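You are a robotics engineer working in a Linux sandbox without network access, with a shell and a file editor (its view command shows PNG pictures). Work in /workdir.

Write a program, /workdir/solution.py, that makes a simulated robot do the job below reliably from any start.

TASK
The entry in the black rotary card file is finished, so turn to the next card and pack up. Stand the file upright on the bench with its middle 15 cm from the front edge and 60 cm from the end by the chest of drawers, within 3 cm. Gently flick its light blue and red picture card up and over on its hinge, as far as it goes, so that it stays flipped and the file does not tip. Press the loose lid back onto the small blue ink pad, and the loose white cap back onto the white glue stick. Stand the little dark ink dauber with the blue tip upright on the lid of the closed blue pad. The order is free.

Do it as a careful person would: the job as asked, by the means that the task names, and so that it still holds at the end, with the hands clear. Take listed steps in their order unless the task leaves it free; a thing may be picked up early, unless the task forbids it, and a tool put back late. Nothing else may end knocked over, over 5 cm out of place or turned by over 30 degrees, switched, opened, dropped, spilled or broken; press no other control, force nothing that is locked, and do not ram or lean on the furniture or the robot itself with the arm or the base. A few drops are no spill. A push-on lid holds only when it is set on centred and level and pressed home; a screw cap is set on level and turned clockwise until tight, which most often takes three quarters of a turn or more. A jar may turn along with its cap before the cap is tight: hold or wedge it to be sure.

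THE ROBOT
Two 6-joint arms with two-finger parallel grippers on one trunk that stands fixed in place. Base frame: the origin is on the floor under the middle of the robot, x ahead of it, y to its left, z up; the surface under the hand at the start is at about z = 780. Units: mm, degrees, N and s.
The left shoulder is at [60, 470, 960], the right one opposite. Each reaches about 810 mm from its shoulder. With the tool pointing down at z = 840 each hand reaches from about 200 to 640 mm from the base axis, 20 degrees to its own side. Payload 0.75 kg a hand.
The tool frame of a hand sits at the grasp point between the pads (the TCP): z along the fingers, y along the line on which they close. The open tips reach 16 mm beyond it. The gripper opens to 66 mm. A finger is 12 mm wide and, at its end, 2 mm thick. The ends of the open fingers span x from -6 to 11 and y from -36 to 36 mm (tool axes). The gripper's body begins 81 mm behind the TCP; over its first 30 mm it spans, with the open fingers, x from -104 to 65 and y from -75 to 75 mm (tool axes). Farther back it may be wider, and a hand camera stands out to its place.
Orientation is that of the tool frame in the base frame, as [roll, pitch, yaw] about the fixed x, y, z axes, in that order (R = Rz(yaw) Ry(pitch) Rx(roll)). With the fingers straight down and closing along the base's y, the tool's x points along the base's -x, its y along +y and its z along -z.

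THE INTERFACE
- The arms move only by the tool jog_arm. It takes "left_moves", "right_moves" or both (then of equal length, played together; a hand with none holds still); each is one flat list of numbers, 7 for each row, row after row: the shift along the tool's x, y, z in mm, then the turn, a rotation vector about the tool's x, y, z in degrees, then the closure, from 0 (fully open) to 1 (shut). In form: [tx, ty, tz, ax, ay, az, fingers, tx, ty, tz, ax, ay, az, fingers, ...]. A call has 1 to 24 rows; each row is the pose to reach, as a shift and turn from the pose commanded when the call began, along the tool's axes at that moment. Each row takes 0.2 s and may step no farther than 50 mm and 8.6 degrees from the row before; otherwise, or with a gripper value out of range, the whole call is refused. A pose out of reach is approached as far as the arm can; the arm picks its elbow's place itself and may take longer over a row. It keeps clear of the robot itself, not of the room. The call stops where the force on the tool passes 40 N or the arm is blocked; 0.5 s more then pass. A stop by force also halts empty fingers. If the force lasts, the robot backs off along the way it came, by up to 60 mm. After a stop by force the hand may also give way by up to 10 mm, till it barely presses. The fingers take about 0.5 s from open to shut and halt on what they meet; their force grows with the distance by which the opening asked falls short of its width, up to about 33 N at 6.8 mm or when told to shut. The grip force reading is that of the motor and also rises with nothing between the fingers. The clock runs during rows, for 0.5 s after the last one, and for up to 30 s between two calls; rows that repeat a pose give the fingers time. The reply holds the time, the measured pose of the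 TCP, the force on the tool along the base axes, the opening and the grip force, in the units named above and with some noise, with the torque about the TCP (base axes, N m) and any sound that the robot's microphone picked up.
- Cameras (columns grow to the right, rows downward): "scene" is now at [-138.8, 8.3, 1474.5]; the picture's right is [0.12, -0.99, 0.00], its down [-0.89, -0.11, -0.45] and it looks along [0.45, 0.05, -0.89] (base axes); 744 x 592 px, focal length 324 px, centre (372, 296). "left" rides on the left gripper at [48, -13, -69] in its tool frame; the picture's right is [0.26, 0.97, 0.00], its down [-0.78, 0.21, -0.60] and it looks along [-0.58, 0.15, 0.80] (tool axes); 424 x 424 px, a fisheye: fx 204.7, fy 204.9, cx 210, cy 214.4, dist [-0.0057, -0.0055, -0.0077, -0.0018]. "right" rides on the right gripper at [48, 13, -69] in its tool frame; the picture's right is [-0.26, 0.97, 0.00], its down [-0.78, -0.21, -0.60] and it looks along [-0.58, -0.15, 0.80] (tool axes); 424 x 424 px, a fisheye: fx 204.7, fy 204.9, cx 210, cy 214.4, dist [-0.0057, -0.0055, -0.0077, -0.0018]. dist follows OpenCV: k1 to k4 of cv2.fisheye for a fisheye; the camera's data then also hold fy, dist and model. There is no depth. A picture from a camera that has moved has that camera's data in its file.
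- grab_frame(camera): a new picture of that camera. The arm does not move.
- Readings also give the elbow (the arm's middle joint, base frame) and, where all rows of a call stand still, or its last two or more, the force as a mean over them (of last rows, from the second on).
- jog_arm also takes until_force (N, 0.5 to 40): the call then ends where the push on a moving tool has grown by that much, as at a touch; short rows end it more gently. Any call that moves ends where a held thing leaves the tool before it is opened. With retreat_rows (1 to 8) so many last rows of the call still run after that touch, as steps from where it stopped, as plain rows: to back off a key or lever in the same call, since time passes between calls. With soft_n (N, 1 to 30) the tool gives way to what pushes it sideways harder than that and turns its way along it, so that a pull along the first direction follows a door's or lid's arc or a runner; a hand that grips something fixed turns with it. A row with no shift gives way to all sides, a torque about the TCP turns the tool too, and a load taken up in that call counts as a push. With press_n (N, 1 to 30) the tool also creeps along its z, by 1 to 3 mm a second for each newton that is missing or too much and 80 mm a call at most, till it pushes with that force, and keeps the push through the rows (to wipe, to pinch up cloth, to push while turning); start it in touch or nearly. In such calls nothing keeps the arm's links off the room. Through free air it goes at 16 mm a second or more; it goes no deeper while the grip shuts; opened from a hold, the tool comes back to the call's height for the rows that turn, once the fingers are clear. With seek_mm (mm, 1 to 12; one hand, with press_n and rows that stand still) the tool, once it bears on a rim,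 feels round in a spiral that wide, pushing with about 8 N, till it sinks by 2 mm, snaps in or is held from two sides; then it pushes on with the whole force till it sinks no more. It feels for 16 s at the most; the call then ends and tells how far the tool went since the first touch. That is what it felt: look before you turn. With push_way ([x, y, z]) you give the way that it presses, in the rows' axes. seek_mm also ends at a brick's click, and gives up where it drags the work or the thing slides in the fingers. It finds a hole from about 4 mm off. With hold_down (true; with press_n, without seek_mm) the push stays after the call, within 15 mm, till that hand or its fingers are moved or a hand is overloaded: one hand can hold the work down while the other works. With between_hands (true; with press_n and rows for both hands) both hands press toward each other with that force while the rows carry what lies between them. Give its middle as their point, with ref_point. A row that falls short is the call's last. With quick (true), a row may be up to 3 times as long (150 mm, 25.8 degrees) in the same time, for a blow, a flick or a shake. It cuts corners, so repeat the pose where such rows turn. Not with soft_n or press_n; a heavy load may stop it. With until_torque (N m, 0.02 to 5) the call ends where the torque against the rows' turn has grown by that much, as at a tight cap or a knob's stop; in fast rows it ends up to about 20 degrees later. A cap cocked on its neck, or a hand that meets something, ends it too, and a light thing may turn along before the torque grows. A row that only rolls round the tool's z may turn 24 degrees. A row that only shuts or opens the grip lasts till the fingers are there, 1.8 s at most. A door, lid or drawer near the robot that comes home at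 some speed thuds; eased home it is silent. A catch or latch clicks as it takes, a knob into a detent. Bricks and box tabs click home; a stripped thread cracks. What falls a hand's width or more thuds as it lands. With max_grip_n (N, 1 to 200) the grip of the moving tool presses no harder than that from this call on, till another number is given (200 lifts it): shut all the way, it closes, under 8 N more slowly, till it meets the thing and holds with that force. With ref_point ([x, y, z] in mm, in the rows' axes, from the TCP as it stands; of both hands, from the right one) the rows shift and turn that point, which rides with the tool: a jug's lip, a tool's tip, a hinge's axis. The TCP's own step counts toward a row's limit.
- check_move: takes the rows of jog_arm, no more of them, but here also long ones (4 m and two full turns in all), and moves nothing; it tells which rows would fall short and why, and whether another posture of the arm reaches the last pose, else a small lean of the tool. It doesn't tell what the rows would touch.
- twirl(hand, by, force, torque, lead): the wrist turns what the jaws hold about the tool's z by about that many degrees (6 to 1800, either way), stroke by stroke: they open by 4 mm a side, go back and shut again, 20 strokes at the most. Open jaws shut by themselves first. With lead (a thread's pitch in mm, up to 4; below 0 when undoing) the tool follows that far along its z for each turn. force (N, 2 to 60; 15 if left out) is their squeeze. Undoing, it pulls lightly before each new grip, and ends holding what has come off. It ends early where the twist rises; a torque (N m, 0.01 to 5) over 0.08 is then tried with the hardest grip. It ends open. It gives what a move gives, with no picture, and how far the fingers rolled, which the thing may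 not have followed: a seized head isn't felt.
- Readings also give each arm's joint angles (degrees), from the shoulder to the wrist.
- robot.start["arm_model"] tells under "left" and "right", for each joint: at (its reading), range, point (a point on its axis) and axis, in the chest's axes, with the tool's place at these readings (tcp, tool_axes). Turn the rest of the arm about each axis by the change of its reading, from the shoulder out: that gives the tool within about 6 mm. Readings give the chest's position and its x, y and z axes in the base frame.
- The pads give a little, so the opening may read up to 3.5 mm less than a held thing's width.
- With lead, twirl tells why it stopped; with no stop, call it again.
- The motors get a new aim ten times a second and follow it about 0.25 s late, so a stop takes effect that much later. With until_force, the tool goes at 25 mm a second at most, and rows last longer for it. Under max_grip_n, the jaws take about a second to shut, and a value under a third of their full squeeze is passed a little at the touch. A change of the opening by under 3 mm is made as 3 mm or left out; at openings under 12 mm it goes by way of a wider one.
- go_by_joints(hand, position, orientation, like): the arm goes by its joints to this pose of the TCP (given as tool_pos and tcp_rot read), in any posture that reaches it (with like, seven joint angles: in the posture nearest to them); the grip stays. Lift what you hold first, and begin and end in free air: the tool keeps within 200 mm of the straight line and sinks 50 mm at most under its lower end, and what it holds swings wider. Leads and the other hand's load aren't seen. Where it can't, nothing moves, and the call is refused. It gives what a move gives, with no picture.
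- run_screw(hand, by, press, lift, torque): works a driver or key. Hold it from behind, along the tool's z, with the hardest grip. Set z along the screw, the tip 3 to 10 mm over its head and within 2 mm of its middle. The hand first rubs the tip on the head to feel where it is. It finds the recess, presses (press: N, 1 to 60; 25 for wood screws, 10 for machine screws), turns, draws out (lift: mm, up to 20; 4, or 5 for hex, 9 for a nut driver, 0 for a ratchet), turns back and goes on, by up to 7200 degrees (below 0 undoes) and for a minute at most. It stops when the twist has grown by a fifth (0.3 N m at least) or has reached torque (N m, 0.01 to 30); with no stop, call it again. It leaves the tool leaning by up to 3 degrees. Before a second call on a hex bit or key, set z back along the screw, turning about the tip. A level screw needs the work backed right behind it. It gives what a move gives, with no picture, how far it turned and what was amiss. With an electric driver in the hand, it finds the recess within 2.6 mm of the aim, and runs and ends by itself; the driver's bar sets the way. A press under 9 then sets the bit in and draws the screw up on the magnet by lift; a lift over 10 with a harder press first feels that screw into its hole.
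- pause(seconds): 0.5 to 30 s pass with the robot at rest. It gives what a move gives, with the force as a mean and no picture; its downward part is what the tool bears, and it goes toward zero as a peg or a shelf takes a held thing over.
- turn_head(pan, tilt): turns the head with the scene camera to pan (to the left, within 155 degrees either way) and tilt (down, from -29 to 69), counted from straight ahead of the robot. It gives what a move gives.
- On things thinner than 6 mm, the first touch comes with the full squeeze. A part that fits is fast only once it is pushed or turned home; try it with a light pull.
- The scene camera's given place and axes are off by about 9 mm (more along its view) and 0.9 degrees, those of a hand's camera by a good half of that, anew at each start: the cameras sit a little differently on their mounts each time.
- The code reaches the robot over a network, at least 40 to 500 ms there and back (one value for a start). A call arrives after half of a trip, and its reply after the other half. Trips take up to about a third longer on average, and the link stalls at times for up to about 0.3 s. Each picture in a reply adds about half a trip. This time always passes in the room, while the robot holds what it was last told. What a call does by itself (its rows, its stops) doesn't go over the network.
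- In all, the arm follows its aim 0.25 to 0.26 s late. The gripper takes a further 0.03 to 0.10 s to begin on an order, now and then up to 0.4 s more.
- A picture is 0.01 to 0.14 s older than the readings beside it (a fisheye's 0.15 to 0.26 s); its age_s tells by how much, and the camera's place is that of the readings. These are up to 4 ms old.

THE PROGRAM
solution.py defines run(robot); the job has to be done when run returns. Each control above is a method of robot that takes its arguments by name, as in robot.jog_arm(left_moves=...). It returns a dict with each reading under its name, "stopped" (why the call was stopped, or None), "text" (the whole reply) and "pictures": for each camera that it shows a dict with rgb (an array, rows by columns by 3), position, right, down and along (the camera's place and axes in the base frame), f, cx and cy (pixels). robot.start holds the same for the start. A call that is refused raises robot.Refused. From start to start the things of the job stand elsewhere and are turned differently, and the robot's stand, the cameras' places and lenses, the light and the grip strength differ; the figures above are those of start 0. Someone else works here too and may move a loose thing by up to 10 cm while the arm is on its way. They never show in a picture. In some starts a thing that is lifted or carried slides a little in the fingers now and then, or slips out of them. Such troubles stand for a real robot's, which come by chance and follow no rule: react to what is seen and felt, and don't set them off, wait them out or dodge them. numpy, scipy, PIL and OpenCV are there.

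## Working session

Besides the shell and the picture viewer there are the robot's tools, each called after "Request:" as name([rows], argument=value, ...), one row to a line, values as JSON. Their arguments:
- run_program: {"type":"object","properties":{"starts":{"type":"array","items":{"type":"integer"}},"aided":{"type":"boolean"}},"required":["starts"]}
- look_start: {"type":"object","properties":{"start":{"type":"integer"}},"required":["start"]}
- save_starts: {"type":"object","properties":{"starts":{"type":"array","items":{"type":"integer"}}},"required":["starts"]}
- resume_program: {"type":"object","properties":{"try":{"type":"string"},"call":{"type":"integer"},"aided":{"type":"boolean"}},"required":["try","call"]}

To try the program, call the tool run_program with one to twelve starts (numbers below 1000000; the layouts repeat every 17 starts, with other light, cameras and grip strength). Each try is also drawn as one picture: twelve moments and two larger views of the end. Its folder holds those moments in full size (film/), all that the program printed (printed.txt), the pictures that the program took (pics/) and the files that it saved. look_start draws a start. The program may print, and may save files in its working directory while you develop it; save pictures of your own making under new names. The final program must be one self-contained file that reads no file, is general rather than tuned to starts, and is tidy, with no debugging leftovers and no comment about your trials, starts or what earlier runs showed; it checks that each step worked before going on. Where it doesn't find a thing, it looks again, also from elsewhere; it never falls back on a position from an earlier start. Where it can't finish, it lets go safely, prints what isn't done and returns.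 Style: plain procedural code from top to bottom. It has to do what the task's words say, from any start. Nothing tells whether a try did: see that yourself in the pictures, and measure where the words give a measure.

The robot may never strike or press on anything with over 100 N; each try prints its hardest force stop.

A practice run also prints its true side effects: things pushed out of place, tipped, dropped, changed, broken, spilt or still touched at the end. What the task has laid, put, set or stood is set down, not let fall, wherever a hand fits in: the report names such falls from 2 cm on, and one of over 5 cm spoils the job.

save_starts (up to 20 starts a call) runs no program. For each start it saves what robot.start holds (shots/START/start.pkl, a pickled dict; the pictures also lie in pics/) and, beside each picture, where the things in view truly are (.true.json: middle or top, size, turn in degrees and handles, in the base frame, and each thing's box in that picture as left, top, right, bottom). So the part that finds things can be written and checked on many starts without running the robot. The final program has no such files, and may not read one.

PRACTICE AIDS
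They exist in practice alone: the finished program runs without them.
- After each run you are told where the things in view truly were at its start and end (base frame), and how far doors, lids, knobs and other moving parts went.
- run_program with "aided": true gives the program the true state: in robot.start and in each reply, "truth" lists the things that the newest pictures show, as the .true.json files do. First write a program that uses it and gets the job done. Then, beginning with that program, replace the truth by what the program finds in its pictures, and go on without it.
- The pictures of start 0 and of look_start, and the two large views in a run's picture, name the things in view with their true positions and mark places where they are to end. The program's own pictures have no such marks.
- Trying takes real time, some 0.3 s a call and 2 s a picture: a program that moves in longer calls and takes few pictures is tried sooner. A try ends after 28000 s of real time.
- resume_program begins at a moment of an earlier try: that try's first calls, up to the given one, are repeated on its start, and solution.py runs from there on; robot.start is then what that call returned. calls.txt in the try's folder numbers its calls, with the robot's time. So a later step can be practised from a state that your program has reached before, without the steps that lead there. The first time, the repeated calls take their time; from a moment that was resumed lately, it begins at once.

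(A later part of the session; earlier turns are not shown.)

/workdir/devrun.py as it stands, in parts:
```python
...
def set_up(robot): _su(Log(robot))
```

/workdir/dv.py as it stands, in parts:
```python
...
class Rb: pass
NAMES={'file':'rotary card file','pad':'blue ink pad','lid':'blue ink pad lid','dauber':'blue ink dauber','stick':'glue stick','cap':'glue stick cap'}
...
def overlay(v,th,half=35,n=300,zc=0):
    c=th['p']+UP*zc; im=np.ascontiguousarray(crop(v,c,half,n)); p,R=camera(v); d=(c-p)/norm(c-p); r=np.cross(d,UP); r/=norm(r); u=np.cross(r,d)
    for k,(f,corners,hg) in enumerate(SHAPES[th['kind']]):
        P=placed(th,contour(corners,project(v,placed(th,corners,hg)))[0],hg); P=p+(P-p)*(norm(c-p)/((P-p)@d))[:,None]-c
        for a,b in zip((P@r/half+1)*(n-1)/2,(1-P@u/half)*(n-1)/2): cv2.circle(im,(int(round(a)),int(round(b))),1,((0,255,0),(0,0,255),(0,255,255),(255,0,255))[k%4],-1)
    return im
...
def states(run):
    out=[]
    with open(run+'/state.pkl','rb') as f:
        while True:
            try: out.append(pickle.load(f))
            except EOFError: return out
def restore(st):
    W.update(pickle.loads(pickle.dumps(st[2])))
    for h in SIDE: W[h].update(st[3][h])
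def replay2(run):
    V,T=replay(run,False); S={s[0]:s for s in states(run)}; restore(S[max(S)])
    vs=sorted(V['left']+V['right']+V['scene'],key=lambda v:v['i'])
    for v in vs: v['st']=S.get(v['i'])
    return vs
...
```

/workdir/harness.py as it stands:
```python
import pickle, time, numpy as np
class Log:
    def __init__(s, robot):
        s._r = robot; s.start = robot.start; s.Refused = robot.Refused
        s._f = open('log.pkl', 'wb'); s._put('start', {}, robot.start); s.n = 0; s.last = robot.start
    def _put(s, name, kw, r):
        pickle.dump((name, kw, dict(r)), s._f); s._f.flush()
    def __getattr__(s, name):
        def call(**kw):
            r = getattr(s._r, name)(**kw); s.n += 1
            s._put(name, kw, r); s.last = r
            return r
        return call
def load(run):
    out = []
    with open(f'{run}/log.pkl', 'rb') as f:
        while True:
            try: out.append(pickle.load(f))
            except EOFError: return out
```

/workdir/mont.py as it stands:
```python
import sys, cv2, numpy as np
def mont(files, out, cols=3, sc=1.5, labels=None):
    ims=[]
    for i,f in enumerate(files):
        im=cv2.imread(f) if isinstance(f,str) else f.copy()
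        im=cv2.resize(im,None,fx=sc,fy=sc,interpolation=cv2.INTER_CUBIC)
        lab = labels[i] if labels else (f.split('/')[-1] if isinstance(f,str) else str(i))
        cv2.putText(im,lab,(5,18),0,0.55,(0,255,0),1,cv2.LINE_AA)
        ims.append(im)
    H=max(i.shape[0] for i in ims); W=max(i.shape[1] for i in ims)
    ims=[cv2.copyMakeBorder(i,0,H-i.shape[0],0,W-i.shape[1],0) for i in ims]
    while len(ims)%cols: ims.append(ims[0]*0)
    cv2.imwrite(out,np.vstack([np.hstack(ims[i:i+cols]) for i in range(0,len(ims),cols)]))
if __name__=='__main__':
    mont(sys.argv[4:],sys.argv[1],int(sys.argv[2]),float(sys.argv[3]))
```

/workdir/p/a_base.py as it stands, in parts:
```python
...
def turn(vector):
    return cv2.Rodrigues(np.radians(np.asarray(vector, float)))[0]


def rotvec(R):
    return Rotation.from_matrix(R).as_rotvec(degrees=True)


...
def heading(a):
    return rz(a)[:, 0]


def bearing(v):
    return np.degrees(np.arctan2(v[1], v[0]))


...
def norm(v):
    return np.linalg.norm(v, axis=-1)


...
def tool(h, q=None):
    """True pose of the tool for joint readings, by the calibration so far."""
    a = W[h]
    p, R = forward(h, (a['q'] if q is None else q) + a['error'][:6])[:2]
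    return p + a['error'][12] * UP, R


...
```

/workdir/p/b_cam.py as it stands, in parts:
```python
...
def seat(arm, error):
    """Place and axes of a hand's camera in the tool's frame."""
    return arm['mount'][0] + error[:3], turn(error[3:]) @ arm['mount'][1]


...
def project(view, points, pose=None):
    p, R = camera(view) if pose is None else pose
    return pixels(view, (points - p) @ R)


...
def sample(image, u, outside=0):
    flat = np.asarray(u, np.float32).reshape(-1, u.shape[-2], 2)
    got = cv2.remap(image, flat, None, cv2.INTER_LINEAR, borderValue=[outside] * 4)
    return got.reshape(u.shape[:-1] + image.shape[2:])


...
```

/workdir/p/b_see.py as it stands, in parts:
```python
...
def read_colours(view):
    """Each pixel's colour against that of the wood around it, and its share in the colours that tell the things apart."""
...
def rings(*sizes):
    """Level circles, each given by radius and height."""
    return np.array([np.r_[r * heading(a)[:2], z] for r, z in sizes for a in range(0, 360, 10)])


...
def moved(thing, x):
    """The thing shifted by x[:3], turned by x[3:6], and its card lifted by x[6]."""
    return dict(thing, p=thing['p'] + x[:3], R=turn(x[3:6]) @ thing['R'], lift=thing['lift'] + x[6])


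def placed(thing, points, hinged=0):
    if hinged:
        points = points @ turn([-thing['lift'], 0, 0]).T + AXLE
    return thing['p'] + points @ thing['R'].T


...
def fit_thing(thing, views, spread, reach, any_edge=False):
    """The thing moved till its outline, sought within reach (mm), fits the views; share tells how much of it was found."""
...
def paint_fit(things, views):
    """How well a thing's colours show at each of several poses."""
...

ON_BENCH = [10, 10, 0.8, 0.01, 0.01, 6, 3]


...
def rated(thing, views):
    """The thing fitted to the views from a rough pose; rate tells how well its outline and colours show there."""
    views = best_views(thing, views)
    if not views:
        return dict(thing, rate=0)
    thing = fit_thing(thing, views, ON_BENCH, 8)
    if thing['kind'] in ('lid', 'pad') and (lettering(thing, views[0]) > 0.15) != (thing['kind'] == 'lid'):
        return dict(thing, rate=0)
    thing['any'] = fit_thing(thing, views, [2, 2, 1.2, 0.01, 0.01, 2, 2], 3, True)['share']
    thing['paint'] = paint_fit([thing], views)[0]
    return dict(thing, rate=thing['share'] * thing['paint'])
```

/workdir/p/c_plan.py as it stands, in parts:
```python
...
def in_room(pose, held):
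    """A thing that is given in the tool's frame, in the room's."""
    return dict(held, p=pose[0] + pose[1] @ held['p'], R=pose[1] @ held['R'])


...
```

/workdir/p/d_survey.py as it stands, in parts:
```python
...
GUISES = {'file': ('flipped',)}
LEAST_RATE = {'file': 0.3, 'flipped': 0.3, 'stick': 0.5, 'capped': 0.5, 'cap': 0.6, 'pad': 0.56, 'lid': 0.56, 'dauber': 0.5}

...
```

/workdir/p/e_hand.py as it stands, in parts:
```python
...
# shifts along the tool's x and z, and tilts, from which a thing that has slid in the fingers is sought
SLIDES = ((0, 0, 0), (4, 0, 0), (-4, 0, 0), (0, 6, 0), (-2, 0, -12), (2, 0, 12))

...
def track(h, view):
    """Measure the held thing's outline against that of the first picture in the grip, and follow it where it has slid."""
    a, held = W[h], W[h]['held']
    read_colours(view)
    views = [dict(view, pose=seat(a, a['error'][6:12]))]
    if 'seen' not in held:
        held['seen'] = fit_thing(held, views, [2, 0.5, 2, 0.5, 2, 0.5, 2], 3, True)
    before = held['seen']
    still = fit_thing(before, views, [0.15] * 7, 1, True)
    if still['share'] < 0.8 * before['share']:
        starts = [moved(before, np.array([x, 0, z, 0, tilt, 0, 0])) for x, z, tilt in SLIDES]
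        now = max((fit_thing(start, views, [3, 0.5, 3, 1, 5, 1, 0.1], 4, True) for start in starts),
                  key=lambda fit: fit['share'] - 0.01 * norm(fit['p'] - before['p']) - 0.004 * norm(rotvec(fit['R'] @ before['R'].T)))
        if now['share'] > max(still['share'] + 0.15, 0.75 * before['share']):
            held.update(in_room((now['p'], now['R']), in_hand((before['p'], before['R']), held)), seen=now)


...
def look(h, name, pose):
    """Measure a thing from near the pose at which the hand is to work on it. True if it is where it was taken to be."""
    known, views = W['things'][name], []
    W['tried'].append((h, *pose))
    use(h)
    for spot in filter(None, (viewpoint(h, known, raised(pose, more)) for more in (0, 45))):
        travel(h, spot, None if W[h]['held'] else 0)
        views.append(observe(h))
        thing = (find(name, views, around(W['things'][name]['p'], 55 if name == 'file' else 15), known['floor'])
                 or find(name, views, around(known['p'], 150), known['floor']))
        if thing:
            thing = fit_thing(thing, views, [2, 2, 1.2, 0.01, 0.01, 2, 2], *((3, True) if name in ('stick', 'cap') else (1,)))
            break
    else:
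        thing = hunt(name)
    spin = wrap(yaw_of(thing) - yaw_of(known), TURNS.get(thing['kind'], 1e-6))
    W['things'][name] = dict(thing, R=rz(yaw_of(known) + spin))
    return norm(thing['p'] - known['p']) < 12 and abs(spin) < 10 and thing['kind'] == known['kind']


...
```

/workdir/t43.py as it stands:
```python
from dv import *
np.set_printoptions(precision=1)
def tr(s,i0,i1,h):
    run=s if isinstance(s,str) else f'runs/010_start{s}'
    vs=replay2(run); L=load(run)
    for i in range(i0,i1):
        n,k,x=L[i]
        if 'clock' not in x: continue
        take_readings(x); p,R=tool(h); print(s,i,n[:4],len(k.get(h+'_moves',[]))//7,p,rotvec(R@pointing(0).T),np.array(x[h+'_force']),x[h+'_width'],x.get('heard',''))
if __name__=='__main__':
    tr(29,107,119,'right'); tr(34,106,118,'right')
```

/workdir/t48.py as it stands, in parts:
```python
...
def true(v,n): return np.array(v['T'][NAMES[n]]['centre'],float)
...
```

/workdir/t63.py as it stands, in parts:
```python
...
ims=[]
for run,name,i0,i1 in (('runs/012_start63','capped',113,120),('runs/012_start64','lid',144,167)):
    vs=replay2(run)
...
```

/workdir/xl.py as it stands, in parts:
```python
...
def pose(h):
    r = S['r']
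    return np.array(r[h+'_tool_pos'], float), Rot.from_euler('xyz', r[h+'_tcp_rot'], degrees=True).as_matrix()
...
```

```bash
cd /workdir; python - <<'E'
s=open('p/b_see.py').read()
old=s[s.index("    thing['any'] = "):]
s=s.replace(old,"""    share = (thing['share'] + fit_thing(thing, views, NEARLY, 3, True)['share']) / 2
    return dict(thing, rate=share * paint_fit([thing], views)[0])
""").replace("ON_BENCH = [10, 10, 0.8, 0.01, 0.01, 6, 3]\n","""# how far a fit may move a thing that stands on something: from a rough pose, and from a good one
ROUGHLY = [10, 10, 0.8, 0.01, 0.01, 6, 3]
NEARLY = [2, 2, 1.2, 0.01, 0.01, 2, 2]
""").replace("ON_BENCH","ROUGHLY")
open('p/b_see.py','w').write(s)
s=open('p/d_survey.py').read()
s=s.replace("{'file': 0.3, 'flipped': 0.3, 'stick': 0.5, 'capped': 0.5, 'cap': 0.6, 'pad': 0.56, 'lid': 0.56, 'dauber': 0.5}","{'file': 0.36, 'flipped': 0.35, 'stick': 0.57, 'capped': 0.4, 'cap': 0.6, 'pad': 0.5, 'lid': 0.5, 'dauber': 0.57}")
open('p/d_survey.py','w').write(s)
s=open('p/e_hand.py').read()
s=s.replace("[2, 2, 1.2, 0.01, 0.01, 2, 2], *(","NEARLY, *(")
open('p/e_hand.py','w').write(s)
E
cat > t70.py <<'E'
from dv import *
run='runs/012_start64'
vs=replay2(run); ims=[]
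for v in vs:
    if v['st'] and 140<v['i']<178:
        restore(v['st']); h=v['hand']; hd=W[h]['held']; T=v['T']
        print(v['i'],hd and (hd['p'],rotvec(hd['R']),hd.get('seen',{}).get('share')),tool(h,v['q'])[0],T[NAMES['dauber']]['centre'],T[NAMES['lid']]['centre'],hd and placed(in_room(tool(h,v['q']),hd),UP*12.5))
        if hd: ims.append(cv2.resize(v['rgb'][120:260,140:310,::-1],None,fx=1.4,fy=1.4))
cv2.imwrite('v/a.png',np.hstack(ims))
E
python t70.py; python - <<'E'
import sys; sys.path.insert(0,'/workdir')
import os; os.chdir('/workdir')
from t43 import *
tr('runs/012_start64',165,177,'left')
E
```

```text
143 (array([-0.34,  0.00, 25.07]), array([  20.41,  154.78,    4.14]), None) [ 383.55  372.57  802.77] [375.0, 373.0, 793.0] [535.0, 149.0, 794.0] [ 373.97  375.07  792.24]
145 (array([-0.34,  0.00, 25.07]), array([  20.41,  154.78,    4.14]), np.float64(0.9130434782608695)) [ 383.32  372.95  817.65] [375.0, 374.0, 808.0] [535.0, 149.0, 794.0] [ 373.72  375.47  807.14]
148 (array([-0.34,  0.00, 25.07]), array([  20.41,  154.78,    4.14]), np.float64(0.9130434782608695)) [ 492.74  190.60  846.80] [497.0, 179.0, 838.0] [535.0, 149.0, 794.0] [ 495.40  181.05  836.27]
150 (array([-0.34,  0.00, 25.07]), array([  20.41,  154.78,    4.14]), np.float64(0.9130434782608695)) [ 490.73  191.36  890.52] [495.0, 180.0, 882.0] [535.0, 149.0, 794.0] [ 493.35  181.86  879.95]
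155 (array([-0.34,  0.00, 25.07]), array([  20.41,  154.78,    4.14]), np.float64(0.9130434782608695)) [ 450.88  172.86  939.34] [462.0, 168.0, 931.0] [535.0, 149.0, 794.0] [ 460.38  170.37  928.74]
157 (array([-1.63,  0.17, 24.39]), array([  20.35,  154.81,    4.43]), np.float64(1.0526315789473684)) [ 509.06  170.47  940.33] [520.0, 166.0, 932.0] [535.0, 149.0, 794.0] [ 517.08  168.11  929.83]
161 (array([-1.63,  0.17, 24.39]), array([  20.35,  154.81,    4.43]), np.float64(1.0526315789473684)) [ 495.24  201.88  939.63] [494.0, 191.0, 931.0] [535.0, 149.0, 794.0] [ 492.87  193.88  929.12]
163 (array([-1.63,  0.17, 24.39]), array([  20.35,  154.81,    4.43]), np.float64(1.0526315789473684)) [ 529.59  349.88  940.70] [538.0, 341.0, 932.0] [535.0, 149.0, 794.0] [ 535.31  343.78  930.20]
166 (array([-2.94,  0.12, 24.15]), array([  20.18,  153.11,    4.55]), np.float64(1.0555555555555556)) [ 525.36  341.88  954.70] [518.0, 337.0, 946.0] [535.0, 149.0, 794.0] [ 518.16  340.16  943.86]
169 (array([-2.94,  0.12, 24.15]), array([  20.18,  153.11,    4.55]), np.float64(1.0555555555555556)) [ 530.54  158.61  834.06] [534.0, 147.0, 825.0] [535.0, 149.0, 794.0] [ 532.51  151.10  823.48]
176 None [ 531.83  157.95  847.72] [539.0, 141.0, 812.0] [534.0, 149.0, 794.0] None
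runs/012_start64 165 jog_ 10 [ 525.3  341.7  954.6] [-2.4 23.3 15.3] [17.4 -2.9  4.7] 14.8 
runs/012_start64 167 jog_ 24 [ 531.1  160.3  834.3] [-23.2  17.9 103.8] [-13.5   7.4   1.3] 14.8 
runs/012_start64 168 jog_ 5 [ 530.7  158.7  833.9] [-23.3  17.8 103.8] [ 2.2  0.1 -0.2] 14.8 
runs/012_start64 170 jog_ 5 [ 532.1  157.7  828.0] [-23.7  17.8 103.6] [-4.8  2.4  0.1] 14.8 
runs/012_start64 171 jog_ 6 [ 532.8  157.5  821.6] [-23.9  17.8 103.7] [ 5.0 -1.9  0.9] 14.8 
runs/012_start64 172 jog_ 4 [ 533.1  157.5  821.8] [-24.0  17.7 103.7] [ 3.6 -2.0 -1.3] 14.8 
runs/012_start64 173 jog_ 4 [ 533.0  157.4  822.1] [-23.9  17.8 103.7] [-6.8  2.0 -1.3] 27.8 
runs/012_start64 174 jog_ 7 [ 532.6  157.7  861.4] [-23.8  17.8 103.7] [ 1.8 -1.0 -3.9] 27.8 
runs/012_start64 175 jog_ 4 [ 532.3  157.9  848.0] [-23.8  17.8 103.9] [-5.4  2.5  0.3] 65.9 
```

View /workdir/v/a.png

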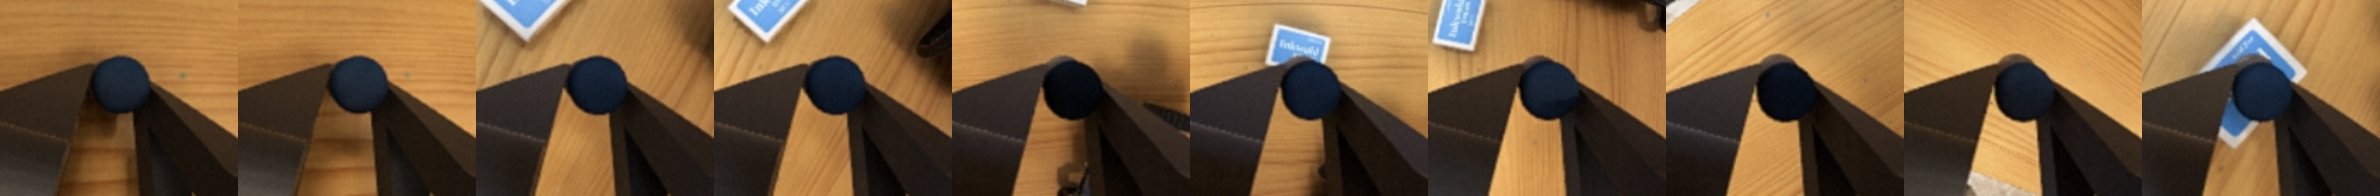

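```bash
cd /workdir; cat > t71.py <<'E'
from dv import *
for run in sorted(glob.glob('runs/%s_*'%sys.argv[1])):
    L=load(run); r=Rb(); r.start=L[0][2]; set_up(r); S=states(run); s=''; p0=None
    for st in S:
        for h in SIDE:
            hd=st[3][h]['held']
            if hd and hd['name']=='dauber':
                if p0 is None: p0=hd['p']; w=[]; tilt=np.degrees(np.arccos(-hd['R'][2,2]))*np.sign(-hd['R'][0,2])
                w.append(st[3][h]['width']); last=(st,h)
    if p0 is None: continue
    st,h=last; restore(st); hd=W[h]['held']; R=tool(h)[1]; y=heading(bearing(R[:,1])); F=np.column_stack([np.cross(y,UP),y,UP])
    def tru(i,n):
        for k in range(i,-1,-1):
            for t in L[k][2].get('truth',[]):
                if t['name']==NAMES[n]: return np.array(t['centre'],float)
    i=st[0]; b=W['things']['lid']
    rel=(tru(i,'dauber')-tru(i,'lid'))-(placed(in_room(tool(h),hd),UP*12.5)-b['p']-5.2*UP)
    print(run[9:],'tilt %3d'%tilt,'w',np.array([w[0],w[-1]]),'slid',hd['p']-p0,'rel',rel@F,'end',(tru(len(L)-1,'dauber')-tru(len(L)-1,'lid'))@F)
E
python t71.py '01[12]'
```

```text
start50 tilt -23 w [ 15.80  15.80] slid [ 0.00  0.00  0.00] rel [ 0.34 -0.43  0.60] end [ 1.00 -0.01 18.00]
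start51 tilt -11 w [ 14.90  14.90] slid [ 0.00  0.00  0.00] rel [-0.13 -0.37  0.93] end [  0.88   1.10  18.00]
start52 tilt   0 w [ 14.90  14.90] slid [ 0.00  0.00  0.00] rel [ 0.44 -1.01  0.09] end [  0.00   0.00  18.00]
start53 tilt -11 w [ 15.00  14.70] slid [ 0.00  0.00  0.00] rel [-0.96 -0.54  1.45] end [-0.46  1.95 18.00]
start54 tilt  12 w [ 15.00  15.00] slid [ 0.00  0.00  0.00] rel [ 1.14 -1.11  1.20] end [-1.97 -0.35 18.00]
start55 tilt   0 w [ 14.80  14.80] slid [ 0.00  0.00  0.00] rel [ 0.07 -0.64  0.69] end [-0.85  1.13 18.00]
start56 tilt  12 w [ 14.90  14.90] slid [ 0.00  0.00  0.00] rel [ 0.43 -0.14  1.62] end [-0.37 -1.36 18.00]
start57 tilt -24 w [ 15.60  15.80] slid [ 0.00  0.00  0.00] rel [ 0.26 -0.29 -0.31] end [  0.00   0.00  18.00]
start58 tilt -12 w [ 14.80  14.80] slid [-0.17 -0.04  0.70] rel [ 1.03 -0.55  0.33] end [-0.73 -1.21 18.00]
start59 tilt   0 w [ 15.00  15.00] slid [ 0.00  0.00  0.00] rel [-0.17 -0.31 -0.46] end [-0.63  0.78 18.00]
start60 tilt   0 w [ 15.00  15.00] slid [ 0.00  0.00  0.00] rel [ 0.64 -0.30  0.73] end [-1.00  0.00 18.00]
start61 tilt -12 w [ 15.00  15.00] slid [ 0.00  0.00  0.00] rel [ 0.21 -0.30  1.13] end [  0.00   0.00  18.00]
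start62 tilt  12 w [ 16.00  16.00] slid [ 0.00  0.00  0.00] rel [ 0.62  0.05 -0.16] end [  0.00   0.00  18.00]
start63 tilt   0 w [ 15.00  15.00] slid [ 0.00  0.00  0.00] rel [ 0.96  0.27  0.34] end [  1.41   0.06  18.00]
start64 tilt -24 w [ 15.90  14.80] slid [-2.61  0.12 -0.92] rel [-2.90  0.23  0.99] end [-9.06 -2.64 18.00]
start65 tilt  11 w [ 15.00  15.00] slid [ 0.00  0.00  0.00] rel [-0.28 -0.12  0.85] end [  0.00   0.00  18.00]
start66 tilt -12 w [ 15.80  15.80] slid [ 0.00  0.00  0.00] rel [ 0.12 -0.35 -1.64] end [  1.11   0.87  18.00]
start67 tilt -23 w [ 16.00  16.00] slid [ 0.00  0.00  0.00] rel [ 0.32 -0.04 -0.28] end [  0.00   0.00  18.00]
start69 tilt   0 w [ 15.00  15.00] slid [ 0.00  0.00  0.00] rel [ 1.21  0.15 -0.51] end [  0.97   0.23  18.00]
start70 tilt   0 w [ 14.60  14.60] slid [ 0.00  0.00  0.00] rel [ 0.98  0.52 -0.17] end [ 1.21 -0.72 18.00]
start74 tilt -23 w [ 15.60  15.60] slid [ 0.00  0.00  0.00] rel [-0.06 -0.40 -0.57] end [-0.49 -1.33 18.00]
start75 tilt -12 w [ 15.00  15.00] slid [ 0.00  0.00  0.00] rel [ 0.65  0.27  0.33] end [  0.00   0.00  18.00]
start77 tilt   0 w [ 14.90  14.90] slid [ 0.00  0.00  0.00] rel [ 1.19 -1.24 -0.15] end [-0.02 -1.00 18.00]
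start84 tilt  24 w [ 15.90  15.90] slid [ 0.00  0.00  0.00] rel [ 0.60  0.16  0.61] end [-1.22  0.71 18.00]
```

```bash
cd /workdir; cat > t72.py <<'E'
from dv import *
SHAPES['dauber']=SHAPES['dauber'][:1]+((BLUER, rings((8.2, 24.6), (8.2, float(sys.argv[2]))), 0),)
ims=[]
for run in sorted(glob.glob('runs/%s'%sys.argv[1])):
    vs=replay2(run); hd=None; s=''; row=[]
    for v in vs:
        if not v['st'] or v['hand']=='scene': continue
        restore(v['st']); h=v['hand']
        if not W[h]['held'] or W[h]['held']['name']!='dauber': continue
        if hd is None: hd=W[h]['held']; hd.pop('seen',0); h0=dict(hd)
        W[h]['held']=hd; track(h,v)
        s+=' [%.1f %.1f %.0f s%.2f]'%(*(hd['p']-h0['p'])[[0,2]],rotvec(hd['R']@h0['R'].T)[1],hd['seen']['share'])
        row.append(overlay(dict(v,pose=seat(W[h],W[h]['error'][6:12])),hd['seen'],16,190,zc=-17))
    print(run[9:],s); ims.append(row)
cv2.imwrite('v/a.png',np.hstack(ims[0]))
E
python t72.py 012_start64 19
```

```text
start64  [0.0 0.0 0 s0.93] [0.0 0.0 0 s0.93] [0.0 0.0 0 s0.93] [0.0 0.0 0 s0.93] [-1.1 -0.6 1 s1.03] [-1.1 -0.6 1 s1.03] [-1.1 -0.6 1 s1.03] [-1.1 -0.6 1 s1.03] [-1.1 -0.6 1 s1.03] [-1.6 -1.8 -1 s1.00]
```

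View /workdir/v/a.png

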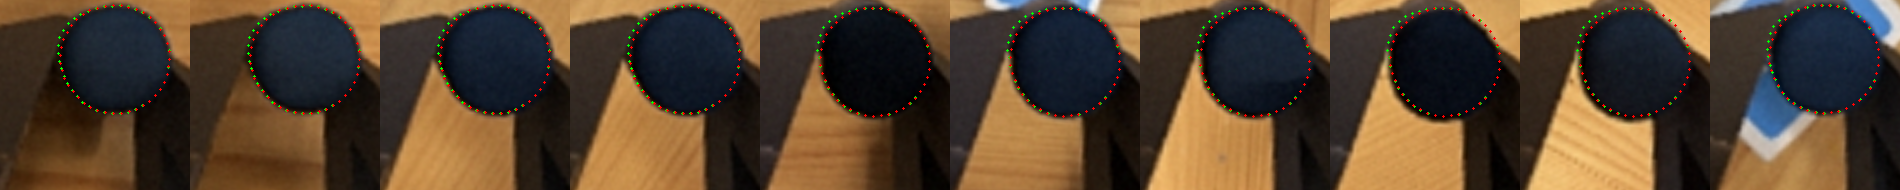

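```bash
cd /workdir; python - <<'E'
s=open('p/b_see.py').read()
s=s.replace('''    """The thing shifted by x[:3], turned by x[3:6], and its card lifted by x[6]."""
    return dict(thing, p=thing['p'] + x[:3], R=turn(x[3:6]) @ thing['R'], lift=thing['lift'] + x[6])''','''    """The thing shifted by x[:3], turned by x[3:6] about its foot or the pivot of its grip, and its card lifted by x[6]."""
    pivot, R = thing.get('pivot', thing['p']), turn(x[3:6])
    return dict(thing, p=pivot + R @ (thing['p'] - pivot) + x[:3], R=R @ thing['R'], lift=thing['lift'] + x[6])''')
open('p/b_see.py','w').write(s)
s=open('p/e_hand.py').read()
s=s.replace("fit_thing(held, views, [2, 0.5, 2, 0.5, 2, 0.5, 2], 3, True)","dict(fit_thing(held, views, [2, 0.5, 2, 0.5, 2, 0.5, 2], 3, True), pivot=PIVOT)")
s=s.replace("(-2, 0, -12), (2, 0, 12))","(0, 0, -12), (0, 0, 12))\nPIVOT = np.array([3, 0, 10.0])")
s=s.replace("[3, 0.5, 3, 1, 5, 1, 0.1]","TRK").replace("0.01 * norm(fit['p'] - before['p']) - 0.004 * norm(rotvec(fit['R'] @ before['R'].T))","0.02 * norm(slide(before, fit)) - 0.002 * norm(rotvec(fit['R'] @ before['R'].T))")
open('p/e_hand.py','w').write(s)
E
cat > t72.py <<'E'
from dv import *
TRK=eval(sys.argv[2])
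def slide(a,b): return b['p']+b['R']@a['R'].T@(PIVOT-a['p'])-PIVOT
HZ={'cap':17,'lid':5.2,'dauber':12.5}
for run in sorted(glob.glob('runs/%s'%sys.argv[1])):
    vs=replay2(run); hd=None; s=''; flag=False
    for v in vs+[None]:
        if v and (not v['st'] or v['hand']=='scene'): continue
        if v: restore(v['st']); h=v['hand']
        now=v and W[h]['held']
        if hd and (not now or now['name']!=hd['name']):
            if flag: print(run[5:],hd['name'],s)
            hd=None; s=''; flag=False
        if not now or now['name']=='file': continue
        first=hd is None
        if first: hd=now; hd.pop('seen',0); h0=dict(hd); w0=v['width']
        W[h]['held']=hd; track(h,v); pose=tool(h,v['q'])
        T=v['T'][NAMES[hd['name']]]; e=(np.array(T['centre'])-placed(in_room(pose,h0),UP*HZ[hd['name']]))
        if first: e0=e
        d=placed(hd,UP*HZ[hd['name']])-placed(h0,UP*HZ[hd['name']]); t=(e-e0)@pose[1]
        flag|=norm(d)>0 or abs(v['width']-w0)>0.5
        s+='\n     %d w%.1f est[%.1f %.1f %.0f s%.2f] true[%.1f %.1f]'%(v['i'],v['width'],d[0],d[2],rotvec(hd['R']@h0['R'].T)[1],hd['seen']['share'],t[0],t[2])
E
python t72.py 012_start64 '[1,0.5,3,1,10,1,0.1]'; python t72.py 011_start57 '[1,0.5,3,1,10,1,0.1]'
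```

```text
Traceback (most recent call last):
  File "/workdir/t72.py", line 17, in <module>
    W[h]['held']=hd; track(h,v); pose=tool(h,v['q'])
                     ~~~~~^^^^^
  File "<string>", line 52, in track
  File "<string>", line 52, in <genexpr>
NameError: name 'TRK' is not defined
Traceback (most recent call last):
  File "/workdir/t72.py", line 17, in <module>
    W[h]['held']=hd; track(h,v); pose=tool(h,v['q'])
                     ~~~~~^^^^^
  File "<string>", line 52, in track
  File "<string>", line 52, in <genexpr>
NameError: name 'TRK' is not defined
```

```bash
cd /workdir; sed -i 's/^TRK=eval(sys.argv\[2\])/import dv; dv.TRK=eval(sys.argv[2])/; s/^HZ=/dv.slide=slide\nHZ=/' t72.py; python t72.py 012_start64 '[1,0.5,3,1,10,1,0.1]'; python t72.py 011_start57 '[1,0.5,3,1,10,1,0.1]'
```

```text
012_start64 dauber 
     143 w15.9 est[0.0 0.0 0 s0.91] true[0.0 0.0]
     145 w15.9 est[0.0 0.0 0 s0.91] true[-0.0 -0.1]
     148 w15.9 est[0.0 0.0 0 s0.91] true[0.5 -0.8]
     150 w15.9 est[0.0 0.0 0 s0.91] true[0.5 -1.2]
     155 w14.8 est[-1.4 -0.6 -0 s1.00] true[1.2 -1.1]
     157 w14.8 est[-1.4 -0.6 -0 s1.00] true[0.9 -1.2]
     161 w14.8 est[-1.4 -0.6 -0 s1.00] true[-0.2 -1.4]
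     163 w14.8 est[-2.2 -0.5 -1 s1.00] true[0.7 -1.0]
     166 w14.8 est[-2.2 -0.5 -1 s1.00] true[-0.4 -1.5]
     169 w14.8 est[-2.2 -0.5 -1 s1.00] true[-0.1 -0.6]
011_start57 cap 
     133 w30.8 est[0.0 0.0 0 s0.94] true[0.0 0.0]
     135 w30.8 est[0.0 0.0 0 s0.94] true[-0.9 0.1]
     137 w30.8 est[0.0 0.0 0 s0.94] true[0.1 1.0]
     139 w28.7 est[0.8 0.8 0 s0.86] true[1.0 1.0]
     151 w28.6 est[0.8 0.8 0 s0.86] true[0.7 1.3]
     153 w28.6 est[0.8 0.8 0 s0.86] true[0.4 0.8]
     160 w28.6 est[0.8 0.8 0 s0.86] true[0.1 0.5]
     162 w28.6 est[0.8 0.8 0 s0.86] true[0.5 0.6]
```

```bash
cd /workdir; cat > t73.py <<'E'
from dv import *
import dv
vs=replay2('runs/012_start64'); ims=[]; hd=None
def ov(v,th,pose):
    k=6; x0,y0=190,140
    im=cv2.resize((255*(v['rgb'][y0:y0+75,x0:x0+75,::-1]/255)**0.55).astype(np.uint8),None,fx=k,fy=k,interpolation=cv2.INTER_CUBIC)
    for r,z,c in ((8.2,24.6,(0,255,0)),(7.3,0,(0,0,255))):
        U=project(v,placed(th,rings((r,z))),pose); cl=sample(v['clear'],U)
        for u,q in zip(U,cl): cv2.circle(im,tuple(np.round((u-[x0,y0]+0.5)*k).astype(int)),2 if q>0.99 else 1,c,-1)
    return im
for v in vs:
    if v['i'] in (145,163,166,169):
        restore(v['st']); h='left'; read_colours(v); pose=seat(W[h],W[h]['error'][6:12])
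        if hd is None: hd=dict(W[h]['held']['seen'],pivot=PIVOT); t=hd
        else: t=moved(hd,np.array([0,0,0,0,11,0,0]))
        ims.append(ov(v,t,pose)); print(t['p'],placed(t,UP*24.6))
cv2.imwrite('v/a.png',np.hstack(ims))
E
python t73.py
```

```text
[-0.65 -0.05 25.50] [ 9.40 -0.12  3.04]
[ 2.38 -0.05 25.91] [ 7.95 -0.12  1.95]
[ 2.38 -0.05 25.91] [ 7.95 -0.12  1.95]
[ 2.38 -0.05 25.91] [ 7.95 -0.12  1.95]
```

View /workdir/v/a.png

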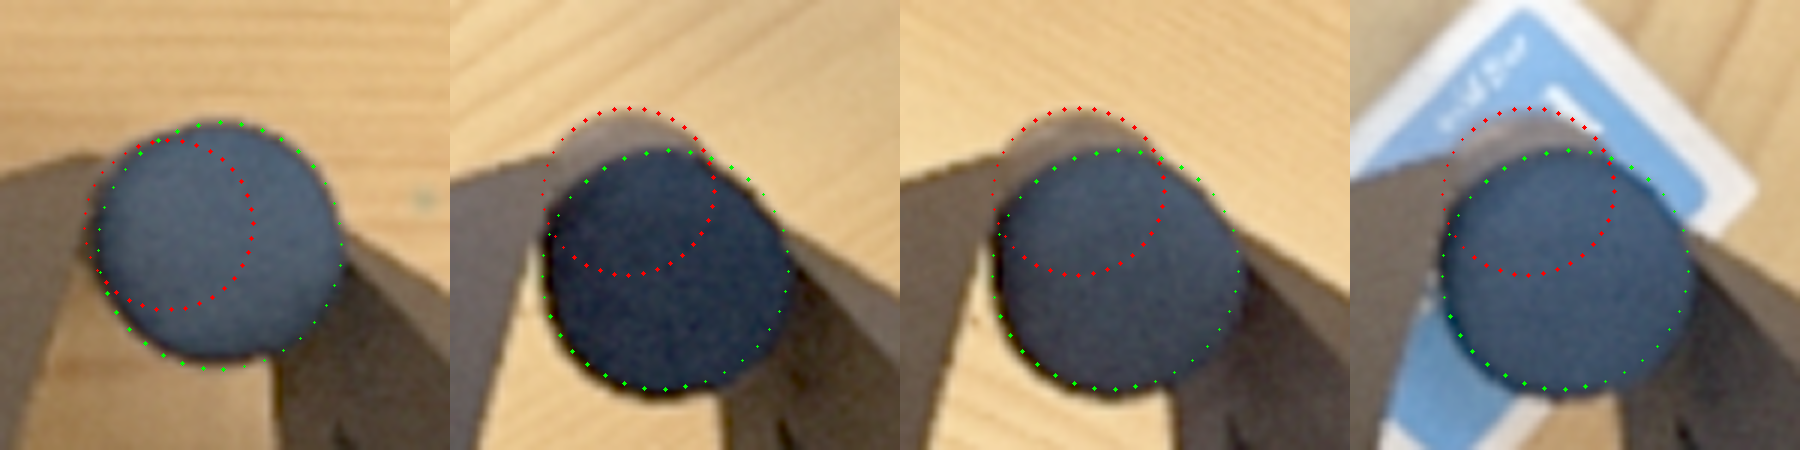

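```bash
cd /workdir; python - <<'E'
s=open('p/e_hand.py').read()
s=s.replace("TRK","[1.5, 0.5, 3, 1, 8, 1, 0.1]").replace("0.02 * norm(slide(before, fit)) - 0.002 * norm","0.01 * norm(fit['p'] - before['p']) - 0.002 * norm")
open('p/e_hand.py','w').write(s)
E
(python t62.py 012 > a.txt & python t62.py 011 > b.txt; wait); cat a.txt b.txt | sed 's/  */ /g; s/\[ /[/g; s/\([0-9]\.[0-9]\)[0-9]/\1/g'
```

```text
12_start62 t0 rel[0.3 -0.6 1.1] [1.5 -0.1 10.4] [3.1 -0.1 9.7] [-1.9 1.2 5.4] SNAP 16N [-3.8 -0.3 -2.1]
12_start63 t24 rel[1.7 0.1 -1.2] [2.3 0.2 11.2] [1.7 0.2 8.4] SNAP 8N [-1.2 0.1 0.0]
12_start64 t12 rel[0.1 -0.2 -0.5] [-0.1 0.3 7.6] SNAP 17N [0.5 0.1 0.8]
12_start65 t12 rel[1.1 -0.5 -0.2] [-0.4 0.3 8.8] SNAP 17N [-1.4 0.8 0.9]
12_start66 t0 rel[1.6 -0.7 -1.2] [-0.5 0.5 7.3] SNAP 12N [-1.6 1.1 1.3]
12_start67 t24 rel[1.5 0.4 -0.2] [-0.4 -0.2 6.3] SNAP 13N [-0.5 -0.1 -0.0]
12_start69 t24 rel[-0.7 1.3 0.9] [3.8 -1.5 10.7] [5.7 -0.7 10.3] [3.0 -0.3 10.1] [2.3 0.1 5.9] SNAP 13N [1.3 -0.3 -0.3]
12_start70 t12 rel[1.0 0.2 -1.1] [-1.7 0.7 5.3] SNAP 13N [-0.6 0.1 0.6]
12_start74 t0 rel[-0.5 0.9 1.0] [0.1 -0.8 5.2] SNAP 12N [1.3 -0.8 -0.2]
12_start75 t12 rel[1.5 -0.1 0.2] [-1.5 -0.2 6.0] SNAP 15N [-2.0 -0.1 1.0]
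12_start77 t24 rel[3.2 -0.5 -0.0] [-0.1 0.3 10.8] [1.0 -0.2 11.0] [-1.3 -0.1 10.6] [-2.5 1.2 10.9] [-1.4 -0.4 10.6] [2.7 0.4 11.0] t24 rel[2.8 -0.7 0.1] [-0.9 0.9 10.5] [0.7 0.9 7.4] SNAP 15N [-0.5 0.4 -0.4]
12_start84 t24 rel[2.0 1.0 -0.1] [0.4 -1.0 11.5] [3.6 1.1 11.6] [-0.0 -0.2 11.5] [2.0 0.7 11.4] [1.5 -0.3 11.7] [4.5 0.1 11.1] t24 rel[2.1 0.3 -0.8] [1.2 -0.6 11.9] [1.3 0.1 7.6] SNAP 9N [0.0 -0.5 0.4]
11_start50 t24 rel[1.9 1.0 -0.6] [-2.0 -0.3 12.3] t23 rel[2.5 -0.1 -1.6] [-2.7 -0.5 12.8] t24 rel[2.7 0.1 -1.2] [-2.9 -0.1 13.0] [-36.6 84.0 -36.4] t24 rel[1.3 0.6 -1.1] [-1.2 -1.1 12.0] SNAP 9N [-3.0 0.1 0.2]
11_start51 t12 rel[1.4 -0.9 -1.3] [-2.5 1.2 13.4] t12 rel[1.9 -0.6 -1.7] [-2.3 0.8 13.5] SNAP 14N [-3.1 0.3 0.4]
11_start52 t21 rel[1.4 0.6 -2.1] [-3.6 -0.3 14.5] t22 rel[1.8 -0.0 -2.6] [-2.3 -0.3 13.7] t22 rel[2.1 -1.5 -2.2] [-2.4 1.4 13.7] [-58.5 -2.4 -35.5] t24 rel[1.1 0.2 -1.1] [-0.6 -0.0 13.2] SNAP 8N [-2.0 0.0 0.7]
11_start53 t12 rel[0.6 -0.1 -1.6] [0.0 0.3 12.3] SNAP 11N [-0.3 -0.2 1.4]
11_start54 t0 rel[0.0 0.0 -1.5] [0.3 0.4 12.6] SNAP 18N [-0.1 -0.1 0.6]
11_start55 t12 rel[0.8 0.4 -1.4] [-1.4 -0.9 13.6] SNAP 15N [-1.4 -0.5 0.8]
11_start56 t12 rel[0.9 0.4 -0.8] [-0.8 -1.4 12.0] SNAP 12N [-0.6 -0.6 -0.2]
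11_start57 t0 rel[3.0 0.2 -0.7] [-3.1 0.3 12.7] t0 rel[1.3 0.0 -1.8] [-1.9 0.9 13.2] t0 rel[1.4 -1.1 -2.1] [-2.4 1.2 13.3] [-34.4 109.2 -34.0] t0 rel[0.3 -0.4 -0.5] [-1.5 1.1 11.7] t0 rel[0.3 -0.3 -0.9] [-0.4 0.6 11.4] SNAP 11N [-0.8 0.4 0.5]
11_start58 t12 rel[1.3 -0.2 -0.3] [-2.5 0.5 11.7] t9 rel[1.3 -0.7 -1.4] [-1.5 0.3 14.1] t9 rel[2.3 -0.5 -1.9] [-2.4 0.5 13.6] SNAP 13N [-2.8 0.6 0.4]
11_start59 t0 rel[0.7 -0.0 -0.0] [-0.4 -0.8 12.2] SNAP 13N [-1.6 0.3 -0.8]
11_start60 t24 rel[3.8 -1.3 0.6] [-4.6 1.0 12.6] t24 rel[2.9 -0.8 0.2] [-1.3 0.7 13.1] t24 rel[3.4 -1.7 -0.1] [-1.6 1.4 14.1] [-56.0 42.8 -37.0] t24 rel[3.2 -1.5 0.6] [-3.8 1.4 10.8] t24 rel[2.4 -1.3 0.6] [-1.4 1.6 10.6] t25 rel[2.2 -1.8 0.3] [-3.2 1.1 11.4] [-56.1 41.5 -38.8] t24 rel[3.0 -0.7 0.3] t24 rel[3.2 -0.5 0.4] [-0.3 -0.1 10.1] t24 rel[3.0 -0.7 0.3] [-2.9 0.2 6.5] SNAP 25N [-4.3 0.6 -1.3]
11_start61 t0 rel[0.7 0.2 -1.1] [1.3 -0.7 13.1] SNAP 19N [-2.1 0.0 -0.6]
```

```bash
cd /workdir; (python t62.py 012 lid > a.txt & python t62.py 011 lid > b.txt; wait); cat a.txt b.txt | sed 's/  */ /g; s/\[ /[/g; s/\([0-9]\.[0-9]\)[0-9]/\1/g' | cut -c1-150; python - <<'E'
import sys; sys.path.insert(0,'/workdir')
from t43 import *
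tr('runs/012_start77',98,116,'right')
E
grep -v press runs/012_start70/dbg.txt | head -14 | cut -c1-250
```

```text
12_start62 t12 rel[-0.2 0.5 0.6] [-0.5 0.2 0.6] SNAP 19N [-0.4 0.2 -0.3]
12_start63 t0 rel[-0.5 1.4 -0.2] [0.4 -1.3 1.5] SNAP 12N [-0.1 -0.6 0.2]
12_start64 t-24 rel[0.1 0.1 0.9] [-1.4 -1.0 2.1] SNAP 13N [0.5 0.3 0.4]
12_start65 t-12 rel[-0.2 0.5 -1.0] [0.4 0.0 2.1] SNAP 11N [0.5 -0.0 0.5]
12_start66 t12 rel[-1.9 -0.6 -0.7] t12 rel[-1.6 -0.1 0.2] [0.5 -0.1 2.0] SNAP 11N [-0.0 -0.2 -0.5]
12_start67 t25 rel[-0.7 0.0 -0.7] [1.6 -0.2 2.3] SNAP 11N [0.5 -0.4 0.7]
12_start69 t0 rel[0.1 1.3 -1.6] [0.6 0.2 2.1] SNAP 12N [0.7 0.0 0.8]
12_start70 t12 rel[1.0 -1.1 -1.2] [-0.4 1.4 2.2] SNAP 11N [-0.6 0.6 1.1]
12_start74 t12 rel[0.6 -0.1 2.8] t12 rel[-2.1 -0.1 0.8] t14 rel[-1.6 -0.8 0.9] [1.5 1.3 1.1] SNAP 15N [1.7 1.0 0.2]
12_start75 t0 rel[0.3 0.3 -1.0] [0.2 1.0 1.6] SNAP 12N [0.3 0.4 0.2]
12_start77 t0 rel[0.1 -0.1 -1.9] [-0.0 0.4 3.0] SNAP 14N [1.1 0.7 0.7]
12_start84 t24 rel[1.1 0.6 -1.4] [-0.8 -1.8 2.4] SNAP 13N [-0.6 -1.1 0.5]
11_start50 t24 rel[0.3 0.8 -1.0] [-1.8 -1.2 2.3] SNAP 11N [-1.1 -0.5 0.6]
11_start51 t12 rel[0.2 0.2 -2.2] [-0.5 0.2 2.3] SNAP 11N [-0.5 -0.4 0.4]
11_start52 t0 rel[0.9 1.1 -1.3] [-0.5 -0.8 2.4] SNAP 15N [-0.5 -0.8 2.4]
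11_start53 t0 rel[0.3 0.3 -0.1] [0.4 -1.0 1.3] SNAP 18N [0.3 -0.6 -0.1]
11_start54 t12 rel[0.4 0.2 -0.4] [-0.7 -0.8 1.5] SNAP 12N [-0.7 -0.7 -0.1]
11_start55 t0 rel[-0.3 1.0 -1.1] [0.6 -1.4 1.9] SNAP 10N [0.3 -1.4 1.0]
11_start56 t-12 rel[0.2 -0.1 0.1] [-0.3 -0.5 1.9] SNAP 12N [0.5 0.2 0.4]
11_start57 t12 rel[-0.1 0.1 -2.0] t11 rel[0.4 -0.4 -1.7] t12 rel[0.1 -0.0 -1.6] [0.2 0.2 0.2] SNAP 5N [0.2 0.2 0.2]
11_start58 t0 rel[-0.5 0.2 1.1] [0.2 -0.4 1.8] SNAP 12N [1.0 0.6 0.4]
11_start59 t12 rel[0.4 -0.0 -0.7] [-0.8 -0.2 2.2] SNAP 15N [-2.0 -0.9 -0.1]
11_start60 t0 rel[-0.6 0.0 -0.9] [1.5 2.0 1.2] SNAP 10N [1.6 1.8 0.1]
11_start61 t-12 rel[-1.4 0.0 -0.6] [1.2 0.3 2.8] SNAP 11N [1.5 -0.1 0.0]
runs/012_start77 98 jog_ 4 [439.9 -23.1 927.1] [ 12.8 -21.7  59.5] [-0.6 -0.6 -1.5] 30.8 
runs/012_start77 99 jog_ 4 [440.4 -22.6 926.9] [ 12.7 -22.0  59.6] [  9.6  10.1   3.2] 30.8 
runs/012_start77 100 jog_ 4 [439.0 -24.0 924.9] [ 12.4 -21.6  59.6] [ 0.6 -0.4 -2.5] 30.8 
runs/012_start77 101 jog_ 4 [438.8 -23.2 925.4] [ 12.7 -21.5  59.5] [-3.9 -3.1 -0.9] 30.8 
runs/012_start77 102 jog_ 4 [439.1 -23.1 925.6] [ 12.7 -21.6  59.5] [-0.9  0.9 -1.8] 30.8 
runs/012_start77 103 jog_ 10 [440.6 -21.8 916.1] [ 12.8 -22.2  59.5] [  7.9  10.5   6.7] 30.8 
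runs/012_start77 104 jog_ 6 [440.0 -22.7 923.4] [ 12.4 -21.4  59.6] [-0.7 -0.5 -4.8] 30.8 
runs/012_start77 105 jog_ 4 [441.4 -21.1 925.4] [ 12.8 -22.0  59.4] [ 4.7  4.5 -3.7] 30.8 
runs/012_start77 106 jog_ 4 [440.2 -21.7 926.0] [ 12.5 -21.6  59.5] [ 4.7  4.8 -1.6] 30.8 
runs/012_start77 107 jog_ 10 [441.6 -21.1 916.3] [ 12.8 -22.2  59.5] [-1.6 -2.3  2.4] 30.8 
runs/012_start77 108 jog_ 6 [438.2 -24.3 926.0] [ 12.8 -21.8  59.6] [ 8.3  8.6 -0.1] 30.8 
runs/012_start77 109 jog_ 10 [440.1 -23.2 915.9] [ 12.9 -22.5  59.5] [ 2.8  3.2  3.4] 30.8 
runs/012_start77 110 jog_ 6 [437.7 -22.9 925.4] [ 12.5 -21.7  59.7] [ 0.8  1.3 -4.5] 30.8 
runs/012_start77 111 jog_ 4 [437.8 -22.5 928.3] [ 12.6 -21.6  59.7] [-12.0 -14.4  -3.5] 30.8 
runs/012_start77 112 jog_ 4 [438.5 -22.1 926.2] [ 12.6 -21.9  59.3] [ 8.1  9.2  3.7] 30.8 
runs/012_start77 113 jog_ 10 [438.6 -23.3 916.3] [ 12.6 -22.2  59.8] [ -9.4 -10.8  -2.3] 30.8 
runs/012_start77 114 jog_ 6 [440.4 -24.0 924.2] [ 12.7 -21.6  59.5] [-0.9 -0.2 -4.5] 30.8 
runs/012_start77 115 jog_ 4 [440.9 -24.8 925.0] [ 12.3 -21.7  59.7] [-2.4 -3.3 -5.1] 30.8 
 33  81.1 plan_carry (<file [ 579.8 -167.5  780. ] r[  0.   -0.  -86.4] L9.6 s0.59>) -> (5.58 right (1 1 -30) 285) 
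 38 130.2 look (right file ([ 567.7 -214.4  859.9] R)) -> True <file [ 580.8 -167.2  780.2] r[  0.    0.  -86.6] L12.8 s0.57>
 50 147.1 take (right file ([ 568.5 -214.   860.1] R) 21 200 7) -> None 19.8
 55 160.2    follow [408.6  24.  861.1] [-11.  -20.1  -2.4] 19.8 None stopped in row 4 (right hand): the force on the tool passed its limit at 40 N (the readings are from after the stop); the commanded pose is now the measured one
 55 160.2 TROUBLE the right arm was stopped: stopped in row 4 (right hand): the force on the tool passed its limit at 40 N (the readings are from after the stop); the commanded pose is now the measured one
 55 160.2 recover (left) -> None 
 67 181.9 let_go (right 780.00) -> None 
 67 181.9 recover (right) -> None 
 67 181.9 plan_carry (<file [401.2  57.1 780. ] r[  0.    0.  -74.3] L12.3 s0.57>) -> (1.04 left (-1 0 0) 285) 
 72 201.7 look (left file ([391.6 102.2 864.8] R)) -> True <file [403.5  58.3 780.8] r[  0.    0.  -73.9] L17.8 s0.58>
 80 212.5 take (left file ([393.6 103.3 865.6] R) 21 200 7) -> None 19.8
 93 232.2 let_go (left 780.00) -> None 
 95 233.9 look (left file ([381.5  98.  864.8] R)) -> True <file [391.1  52.  780.9] r[  0.    0.  -74.5] L17.2 s0.60>
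 98 244.3 look (left file ([348.3  37.1 908. ] R)) -> True <file [390.3  52.4 779.3] r[  0.    0.  -75.8] L11.7 s0.46>
```

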